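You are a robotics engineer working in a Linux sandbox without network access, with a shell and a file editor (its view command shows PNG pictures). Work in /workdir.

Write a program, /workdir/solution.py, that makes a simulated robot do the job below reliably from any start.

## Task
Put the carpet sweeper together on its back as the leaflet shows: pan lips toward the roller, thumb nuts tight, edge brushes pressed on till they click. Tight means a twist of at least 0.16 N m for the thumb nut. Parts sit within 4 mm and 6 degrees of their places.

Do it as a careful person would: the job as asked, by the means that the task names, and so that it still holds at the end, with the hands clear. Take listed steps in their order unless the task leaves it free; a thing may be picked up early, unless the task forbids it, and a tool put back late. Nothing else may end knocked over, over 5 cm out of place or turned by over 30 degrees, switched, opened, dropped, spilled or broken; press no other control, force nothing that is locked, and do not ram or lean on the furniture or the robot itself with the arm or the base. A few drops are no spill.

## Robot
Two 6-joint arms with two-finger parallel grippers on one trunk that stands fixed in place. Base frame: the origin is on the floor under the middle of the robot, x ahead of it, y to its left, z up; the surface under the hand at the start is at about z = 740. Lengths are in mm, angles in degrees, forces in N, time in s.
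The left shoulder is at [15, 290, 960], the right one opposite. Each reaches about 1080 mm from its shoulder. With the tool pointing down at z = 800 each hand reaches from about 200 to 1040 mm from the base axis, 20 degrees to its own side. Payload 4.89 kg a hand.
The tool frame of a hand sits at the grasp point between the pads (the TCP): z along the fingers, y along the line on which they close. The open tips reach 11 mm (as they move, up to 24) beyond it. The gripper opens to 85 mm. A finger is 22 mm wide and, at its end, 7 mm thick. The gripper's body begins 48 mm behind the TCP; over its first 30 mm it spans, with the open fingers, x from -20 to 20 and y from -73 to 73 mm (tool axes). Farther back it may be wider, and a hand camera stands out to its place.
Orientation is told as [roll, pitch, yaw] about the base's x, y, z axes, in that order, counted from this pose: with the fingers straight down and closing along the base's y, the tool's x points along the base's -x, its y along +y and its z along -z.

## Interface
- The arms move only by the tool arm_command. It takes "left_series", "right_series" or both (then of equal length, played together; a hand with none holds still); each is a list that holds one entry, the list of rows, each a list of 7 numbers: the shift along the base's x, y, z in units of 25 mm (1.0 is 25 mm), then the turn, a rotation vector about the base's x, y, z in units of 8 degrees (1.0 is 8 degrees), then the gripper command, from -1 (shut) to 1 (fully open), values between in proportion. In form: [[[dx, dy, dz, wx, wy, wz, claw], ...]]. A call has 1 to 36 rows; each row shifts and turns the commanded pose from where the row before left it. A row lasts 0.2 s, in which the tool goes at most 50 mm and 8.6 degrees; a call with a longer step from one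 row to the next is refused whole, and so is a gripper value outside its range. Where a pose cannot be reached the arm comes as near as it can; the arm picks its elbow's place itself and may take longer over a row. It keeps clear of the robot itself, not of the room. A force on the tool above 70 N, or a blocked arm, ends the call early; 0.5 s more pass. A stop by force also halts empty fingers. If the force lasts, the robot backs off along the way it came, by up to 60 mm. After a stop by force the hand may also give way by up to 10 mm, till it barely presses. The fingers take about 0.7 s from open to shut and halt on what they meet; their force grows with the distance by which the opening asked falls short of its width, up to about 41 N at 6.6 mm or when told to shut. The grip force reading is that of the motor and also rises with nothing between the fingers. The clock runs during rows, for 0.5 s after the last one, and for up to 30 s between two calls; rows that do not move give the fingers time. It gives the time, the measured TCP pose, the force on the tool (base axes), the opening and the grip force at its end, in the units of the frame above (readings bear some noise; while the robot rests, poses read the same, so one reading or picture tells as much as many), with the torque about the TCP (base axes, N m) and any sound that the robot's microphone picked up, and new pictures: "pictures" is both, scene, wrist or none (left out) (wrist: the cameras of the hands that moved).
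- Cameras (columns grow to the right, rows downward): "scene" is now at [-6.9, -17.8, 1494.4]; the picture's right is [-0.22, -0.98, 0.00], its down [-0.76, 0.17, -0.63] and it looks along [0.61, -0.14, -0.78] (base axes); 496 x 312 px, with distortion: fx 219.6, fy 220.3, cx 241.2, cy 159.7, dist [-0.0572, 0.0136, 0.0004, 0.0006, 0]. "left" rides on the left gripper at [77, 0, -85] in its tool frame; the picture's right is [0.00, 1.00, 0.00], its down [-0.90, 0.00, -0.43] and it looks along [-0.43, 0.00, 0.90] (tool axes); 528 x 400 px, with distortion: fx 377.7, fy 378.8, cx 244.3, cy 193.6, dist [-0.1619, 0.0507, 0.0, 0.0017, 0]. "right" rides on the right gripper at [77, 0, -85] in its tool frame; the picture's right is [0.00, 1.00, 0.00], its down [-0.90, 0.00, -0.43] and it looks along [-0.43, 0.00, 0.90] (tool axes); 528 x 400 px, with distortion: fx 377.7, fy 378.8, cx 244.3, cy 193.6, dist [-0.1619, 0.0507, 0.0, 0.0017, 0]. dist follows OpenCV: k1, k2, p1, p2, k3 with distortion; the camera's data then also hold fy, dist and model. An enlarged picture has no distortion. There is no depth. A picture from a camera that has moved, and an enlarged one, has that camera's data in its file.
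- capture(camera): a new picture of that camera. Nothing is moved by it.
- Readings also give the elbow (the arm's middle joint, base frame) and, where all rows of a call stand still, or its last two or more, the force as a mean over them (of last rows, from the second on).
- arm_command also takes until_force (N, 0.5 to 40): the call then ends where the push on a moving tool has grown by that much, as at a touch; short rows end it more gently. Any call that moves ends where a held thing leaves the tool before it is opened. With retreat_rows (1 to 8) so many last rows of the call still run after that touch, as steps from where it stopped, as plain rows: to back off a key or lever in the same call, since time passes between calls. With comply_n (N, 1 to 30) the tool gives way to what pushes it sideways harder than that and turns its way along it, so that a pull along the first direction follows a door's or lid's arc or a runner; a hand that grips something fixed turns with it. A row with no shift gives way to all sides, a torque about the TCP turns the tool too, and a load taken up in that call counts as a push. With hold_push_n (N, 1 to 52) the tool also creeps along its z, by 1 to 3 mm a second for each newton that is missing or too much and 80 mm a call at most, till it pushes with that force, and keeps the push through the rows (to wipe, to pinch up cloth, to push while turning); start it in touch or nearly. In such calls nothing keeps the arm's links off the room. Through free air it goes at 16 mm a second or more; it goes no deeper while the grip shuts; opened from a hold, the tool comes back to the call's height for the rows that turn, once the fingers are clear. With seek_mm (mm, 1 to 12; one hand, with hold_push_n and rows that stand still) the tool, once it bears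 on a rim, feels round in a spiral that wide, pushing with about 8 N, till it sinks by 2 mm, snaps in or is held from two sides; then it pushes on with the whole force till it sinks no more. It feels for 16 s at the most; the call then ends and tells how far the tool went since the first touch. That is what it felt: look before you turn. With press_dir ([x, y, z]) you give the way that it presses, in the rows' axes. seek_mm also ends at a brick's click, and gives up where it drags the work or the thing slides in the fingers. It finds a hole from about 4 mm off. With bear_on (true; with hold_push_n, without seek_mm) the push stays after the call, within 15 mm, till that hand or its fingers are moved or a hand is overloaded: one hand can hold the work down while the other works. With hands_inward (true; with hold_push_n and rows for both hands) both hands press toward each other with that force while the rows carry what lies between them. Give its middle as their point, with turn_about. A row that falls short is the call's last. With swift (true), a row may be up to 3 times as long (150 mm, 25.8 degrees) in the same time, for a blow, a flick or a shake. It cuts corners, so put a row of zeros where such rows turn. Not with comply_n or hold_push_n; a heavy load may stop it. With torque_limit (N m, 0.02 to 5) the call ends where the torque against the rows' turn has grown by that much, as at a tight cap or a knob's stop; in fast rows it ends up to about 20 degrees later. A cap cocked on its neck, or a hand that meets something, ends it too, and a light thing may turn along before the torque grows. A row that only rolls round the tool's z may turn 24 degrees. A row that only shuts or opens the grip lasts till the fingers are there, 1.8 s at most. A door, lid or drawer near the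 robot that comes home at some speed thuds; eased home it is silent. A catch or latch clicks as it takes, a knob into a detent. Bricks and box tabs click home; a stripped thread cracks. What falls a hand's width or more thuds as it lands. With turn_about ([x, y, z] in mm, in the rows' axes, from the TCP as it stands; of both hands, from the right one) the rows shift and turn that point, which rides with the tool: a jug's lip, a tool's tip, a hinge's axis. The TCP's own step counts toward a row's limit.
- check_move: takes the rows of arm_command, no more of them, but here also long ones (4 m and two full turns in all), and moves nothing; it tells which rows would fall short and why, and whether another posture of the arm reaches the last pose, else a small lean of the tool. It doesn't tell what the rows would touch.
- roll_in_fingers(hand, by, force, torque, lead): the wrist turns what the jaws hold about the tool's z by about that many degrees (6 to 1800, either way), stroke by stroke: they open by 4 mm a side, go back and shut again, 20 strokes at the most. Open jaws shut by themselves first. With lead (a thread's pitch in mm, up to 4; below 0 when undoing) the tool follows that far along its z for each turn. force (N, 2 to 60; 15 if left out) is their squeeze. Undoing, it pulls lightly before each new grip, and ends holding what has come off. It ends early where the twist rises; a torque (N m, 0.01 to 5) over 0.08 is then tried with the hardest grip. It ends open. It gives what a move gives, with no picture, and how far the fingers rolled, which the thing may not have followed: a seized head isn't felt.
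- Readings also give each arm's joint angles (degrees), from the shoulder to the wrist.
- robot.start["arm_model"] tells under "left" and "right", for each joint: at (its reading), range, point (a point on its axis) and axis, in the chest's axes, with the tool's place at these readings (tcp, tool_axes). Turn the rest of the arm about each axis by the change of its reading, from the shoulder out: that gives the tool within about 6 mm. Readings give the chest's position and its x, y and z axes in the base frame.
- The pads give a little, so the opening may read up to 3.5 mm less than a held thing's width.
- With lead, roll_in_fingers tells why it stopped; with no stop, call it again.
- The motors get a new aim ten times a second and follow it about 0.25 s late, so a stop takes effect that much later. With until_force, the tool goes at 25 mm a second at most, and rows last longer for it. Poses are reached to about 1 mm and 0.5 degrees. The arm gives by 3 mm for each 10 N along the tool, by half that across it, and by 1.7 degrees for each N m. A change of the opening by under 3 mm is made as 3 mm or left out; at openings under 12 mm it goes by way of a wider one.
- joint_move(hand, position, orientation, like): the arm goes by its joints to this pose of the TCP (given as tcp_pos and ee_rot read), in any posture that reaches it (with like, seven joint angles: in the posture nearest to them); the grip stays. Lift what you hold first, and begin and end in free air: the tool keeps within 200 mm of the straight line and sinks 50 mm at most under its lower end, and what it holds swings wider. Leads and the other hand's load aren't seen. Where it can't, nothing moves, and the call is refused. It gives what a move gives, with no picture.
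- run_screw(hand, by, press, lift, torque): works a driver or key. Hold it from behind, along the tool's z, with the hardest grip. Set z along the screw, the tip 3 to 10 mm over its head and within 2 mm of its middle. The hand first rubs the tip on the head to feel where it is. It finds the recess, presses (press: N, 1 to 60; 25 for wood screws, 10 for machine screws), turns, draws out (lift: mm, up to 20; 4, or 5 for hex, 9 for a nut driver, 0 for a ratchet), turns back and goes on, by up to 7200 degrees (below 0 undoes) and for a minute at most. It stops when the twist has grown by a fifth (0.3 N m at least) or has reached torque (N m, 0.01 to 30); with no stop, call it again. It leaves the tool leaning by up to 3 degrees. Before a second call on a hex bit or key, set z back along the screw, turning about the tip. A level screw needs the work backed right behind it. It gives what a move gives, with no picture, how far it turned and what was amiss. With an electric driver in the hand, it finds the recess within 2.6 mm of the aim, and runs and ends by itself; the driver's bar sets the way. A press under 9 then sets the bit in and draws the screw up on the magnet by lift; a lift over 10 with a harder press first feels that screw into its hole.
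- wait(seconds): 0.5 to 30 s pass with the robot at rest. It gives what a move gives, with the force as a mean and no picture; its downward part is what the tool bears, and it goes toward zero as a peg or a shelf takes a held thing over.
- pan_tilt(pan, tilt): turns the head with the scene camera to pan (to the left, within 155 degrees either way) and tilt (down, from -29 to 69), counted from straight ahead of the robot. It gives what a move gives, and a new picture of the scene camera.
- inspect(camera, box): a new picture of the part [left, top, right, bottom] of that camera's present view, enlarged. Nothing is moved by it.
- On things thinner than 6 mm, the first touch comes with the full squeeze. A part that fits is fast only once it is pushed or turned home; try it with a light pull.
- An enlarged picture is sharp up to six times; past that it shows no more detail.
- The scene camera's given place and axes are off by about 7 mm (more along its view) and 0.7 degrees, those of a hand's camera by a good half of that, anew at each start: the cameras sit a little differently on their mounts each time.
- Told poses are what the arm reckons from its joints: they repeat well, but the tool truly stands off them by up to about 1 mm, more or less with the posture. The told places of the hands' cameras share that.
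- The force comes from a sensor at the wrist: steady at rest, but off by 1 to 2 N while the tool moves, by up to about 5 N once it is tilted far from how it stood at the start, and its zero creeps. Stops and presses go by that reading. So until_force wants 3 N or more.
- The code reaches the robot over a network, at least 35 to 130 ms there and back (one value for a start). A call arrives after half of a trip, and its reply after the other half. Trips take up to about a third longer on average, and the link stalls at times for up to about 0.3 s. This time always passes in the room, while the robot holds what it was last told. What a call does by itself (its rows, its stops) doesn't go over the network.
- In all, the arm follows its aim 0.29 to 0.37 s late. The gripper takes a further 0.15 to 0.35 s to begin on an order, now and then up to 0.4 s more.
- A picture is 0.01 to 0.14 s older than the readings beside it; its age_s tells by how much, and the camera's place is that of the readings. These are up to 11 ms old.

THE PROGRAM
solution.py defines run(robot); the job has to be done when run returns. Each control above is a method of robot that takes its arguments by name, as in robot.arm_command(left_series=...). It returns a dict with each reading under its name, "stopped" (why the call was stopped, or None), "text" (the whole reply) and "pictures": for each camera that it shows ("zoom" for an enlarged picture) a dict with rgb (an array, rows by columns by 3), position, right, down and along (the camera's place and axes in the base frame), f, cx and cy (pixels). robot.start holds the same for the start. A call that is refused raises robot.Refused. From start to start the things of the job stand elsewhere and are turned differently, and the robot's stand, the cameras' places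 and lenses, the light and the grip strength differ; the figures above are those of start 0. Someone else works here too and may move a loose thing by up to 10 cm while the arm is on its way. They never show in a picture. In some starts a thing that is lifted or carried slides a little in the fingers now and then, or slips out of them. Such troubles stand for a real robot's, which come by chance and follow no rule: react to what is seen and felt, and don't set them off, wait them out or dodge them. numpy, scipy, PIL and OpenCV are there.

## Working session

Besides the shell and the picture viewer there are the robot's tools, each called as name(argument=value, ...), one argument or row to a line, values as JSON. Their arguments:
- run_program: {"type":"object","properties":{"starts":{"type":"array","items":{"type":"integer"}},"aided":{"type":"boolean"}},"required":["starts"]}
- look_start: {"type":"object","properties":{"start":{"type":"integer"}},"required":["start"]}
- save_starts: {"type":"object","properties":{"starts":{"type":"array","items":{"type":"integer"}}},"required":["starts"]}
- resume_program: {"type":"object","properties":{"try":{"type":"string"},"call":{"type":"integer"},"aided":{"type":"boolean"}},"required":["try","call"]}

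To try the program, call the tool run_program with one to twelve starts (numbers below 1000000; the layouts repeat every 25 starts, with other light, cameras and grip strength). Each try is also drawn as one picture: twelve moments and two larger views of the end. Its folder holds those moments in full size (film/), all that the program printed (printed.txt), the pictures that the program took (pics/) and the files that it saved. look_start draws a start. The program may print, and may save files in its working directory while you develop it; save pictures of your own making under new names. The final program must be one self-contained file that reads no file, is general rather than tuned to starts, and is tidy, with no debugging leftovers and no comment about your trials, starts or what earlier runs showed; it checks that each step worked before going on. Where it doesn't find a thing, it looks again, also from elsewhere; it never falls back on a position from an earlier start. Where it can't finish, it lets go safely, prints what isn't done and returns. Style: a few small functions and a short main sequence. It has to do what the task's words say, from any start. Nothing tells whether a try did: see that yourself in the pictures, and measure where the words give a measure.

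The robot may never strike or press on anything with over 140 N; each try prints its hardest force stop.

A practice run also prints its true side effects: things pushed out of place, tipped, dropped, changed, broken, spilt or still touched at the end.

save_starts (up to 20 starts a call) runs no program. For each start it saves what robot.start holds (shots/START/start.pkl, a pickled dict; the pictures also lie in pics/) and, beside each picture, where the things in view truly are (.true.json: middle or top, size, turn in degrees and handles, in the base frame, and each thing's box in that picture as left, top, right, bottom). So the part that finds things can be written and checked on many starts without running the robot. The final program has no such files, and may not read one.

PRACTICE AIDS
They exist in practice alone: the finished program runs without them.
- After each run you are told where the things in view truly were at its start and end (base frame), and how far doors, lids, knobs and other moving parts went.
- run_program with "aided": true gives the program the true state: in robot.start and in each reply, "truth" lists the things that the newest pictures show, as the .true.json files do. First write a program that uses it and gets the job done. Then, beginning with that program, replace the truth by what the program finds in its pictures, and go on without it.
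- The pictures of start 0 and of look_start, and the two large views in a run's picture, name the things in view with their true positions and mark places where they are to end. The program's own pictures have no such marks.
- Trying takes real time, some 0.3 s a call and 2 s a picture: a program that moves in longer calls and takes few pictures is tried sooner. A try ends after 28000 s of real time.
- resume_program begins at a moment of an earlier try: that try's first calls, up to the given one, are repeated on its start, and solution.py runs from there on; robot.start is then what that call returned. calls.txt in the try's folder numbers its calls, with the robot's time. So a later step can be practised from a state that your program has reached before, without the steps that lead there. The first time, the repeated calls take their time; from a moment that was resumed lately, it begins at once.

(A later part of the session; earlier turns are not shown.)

```bash
cd /workdir && for d in runs/033_start*; do echo "== $d"; cut -c1-110 $d/printed.txt; done; diff dev/src dev/src_v10 | head -150
```

```text
== runs/033_start1003
The sweeper is put together.
== runs/033_start1020
The sweeper is put together.
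== runs/033_start1105
The sweeper is put together.
== runs/033_start1121
Trying the thumb nut again: stopped in row 5 (left hand): the held thing left the tool; the commanded pose is 
Trying the edge brush again: stopped in row 4 (right hand): the held thing left the tool; the commanded pose i
The sweeper is put together.
== runs/033_start1209
Trying the dust pan again: stopped in row 5 (right hand): the held thing left the tool; the commanded pose is 
Stopped, as no dust pan was found that the hands can take. Not fitted: 1 x dust pan, 1 x brush roller, 1 x wip
== runs/033_start1222
The sweeper is put together.
== runs/033_start1312
Trying the thumb nut again: stopped in row 4 (left hand): the held thing left the tool; the commanded pose is 
The sweeper is put together.
== runs/033_start1323
The sweeper is put together.
== runs/033_start1415
Trying the thumb nut again: stopped in row 6 (right hand): the held thing left the tool; the commanded pose is
Trying the thumb nut again: stopped in row 6 (right hand): the held thing left the tool; the commanded pose is
Trying the thumb nut again: something is in the fingers' way
Trying the thumb nut again: stopped in row 5 (right hand): the held thing left the tool; the commanded pose is
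Trying the thumb nut again: something is in the fingers' way
Trying the thumb nut again: the thumb nut had to be moved first
Trying the thumb nut again: something is in the fingers' way
Trying the thumb nut again: something is in the fingers' way
Trying the thumb nut again: the thumb nut had to be moved first
Trying the thumb nut again: something is in the fingers' way
Trying the thumb nut again: something is in the fingers' way
Trying the thumb nut again: the thumb nut had to be moved first
Trying the thumb nut again: the thumb nut is not between the fingers
The sweeper is put together.
== runs/033_start1424
Trying the thumb nut again: the thumb nut is not between the fingers
The sweeper is put together.
== runs/033_start1518
Trying the axle cover again: the axle cover is not in its seat
Trying the axle cover again: the axle cover is not between the fingers
Trying the axle cover again: the axle cover is not between the fingers
Trying the axle cover again: the axle cover had to be moved first
The sweeper is put together.
== runs/033_start917
Trying the thumb nut again: stopped in row 5 (left hand): the held thing left the tool; the commanded pose is 
Trying the edge brush again: the edge brush does not go into its seat
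The sweeper is put together.
diff dev/src/10_base.py dev/src_v10/10_base.py
7d6
< from collections import defaultdict
diff dev/src/50_parts.py dev/src_v10/50_parts.py
52,56d51
< FLANK = plate(78.7, 19.7, 27.7)
< TOPPLED_PAN = Kind(
<     "pan on its side", (79, 20, 28), [(pale, FLANK)], [FLANK],
<     rests=[(28, 0)], freedom=(20, 20, 1, 0.5, 0.5, 10), grip_point=(0, 0, 0), width=40, clearance=8,
<     evidence=0.47, tolerance=9)
268d262
< SWEEP = np.array([pose(x, y, yaw=yaw) for x, y, yaw in product(range(-24, 25, 4), range(-30, 31, 2), range(-14, 15, 2))])
diff dev/src/60_bench.py dev/src_v10/60_bench.py
16c16
<         self.loose = defaultdict(list)
---
>         self.loose = {posture: [] for postures in POSTURES.values() for posture in postures}
41c41
<             for view, seat in product(views, self.fitted.get(other, ())):
---
>             for view, seat in product(views, self.fitted[other]):
114,135d113
< 
< 
< def find_toppled_pan(bench):
<     """The pose of a pan that lies on its side beside the shell; None if there is none."""
<     bench.survey([TOPPLED_PAN])
<     fits = []
<     for rough in bench.loose.pop(TOPPLED_PAN):
<         if ground(rough[:3, 3]) < 0:
<             views = look_closely(bench.use("left" if rough[1, 3] > 0 else "right"), TOPPLED_PAN, rough)
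<             found = refine(TOPPLED_PAN, views, [nudged(TOPPLED_PAN, views, rough, SWEEP)], TOPPLED_PAN.freedom)
<             fits += [fit for fit in found if plausible(TOPPLED_PAN, views, fit[1])]
<     return min(fits, key=first, default=(None, None))[1]
< 
< 
< def underside(hand, toppled):
<     """The way in which a toppled pan's bottom faces: the dark lip marks the other long face."""
<     facing = pose(*toppled[:3, 3], yaw=wrap(numbers(toppled)[5] + 90, 180))
<     hand.visit(facing @ pose(-40, 0, 90))
<     view = hand.zoom(apply(toppled, TOPPLED_PAN.box(5)))
<     face = apply(facing, block((-20,), np.r_[-60:61:10], np.r_[-24:25:4]))
<     shades = np.median(view.lightness[view.index(view.project(face))].reshape(13, 13), 0)
<     return facing[:3, 0] * (1 if np.ptp(shades) > 0.7 else -1)
diff dev/src/70_plan.py dev/src_v10/70_plan.py
121,123d120
<         toppled = find_toppled_pan(bench) if round_ and kind is PAN else None
<         if toppled is not None:
<             return Plan(0, max(bench.hands.values(), key=lambda hand: hand.slack(toppled)), TOPPLED_PAN, toppled)
diff dev/src/80_handle.py dev/src_v10/80_handle.py
139,141c139,141
< def drag_out(bench, plan):
<     """Sets the shut finger tips on a part that they cannot take as it lies, and slides it away or rolls it over."""
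<     hand, kind, part, clutter = plan.hand, plan.kind, plan.part, bench.clutter(but=plan.part)
---
> def drag_out(bench, kind, part):
>     """Sets the shut finger tips on a part that they cannot get round, and slides it toward free room."""
>     hand, clutter = bench.hand, bench.clutter(but=part)
147c147
<     way = 55 * underside(hand, part) if kind is TOPPLED_PAN else max(ring(60, 0, 16), key=room)
---
>     way = max(ring(60, 0, 16), key=room)
152c152
<     hand.move(pose(*way[:2], -1.5) @ hand.pose(), step=4, until_force=20)
---
>     hand.move(pose(*way[:2], -1.5) @ hand.pose(), step=4, until_force=9)
160c160
<         drag_out(bench, plan)
---
>         drag_out(bench, plan.kind, plan.part)
278c278
<     for _ in range(18):
---
>     for _ in range(12):
```

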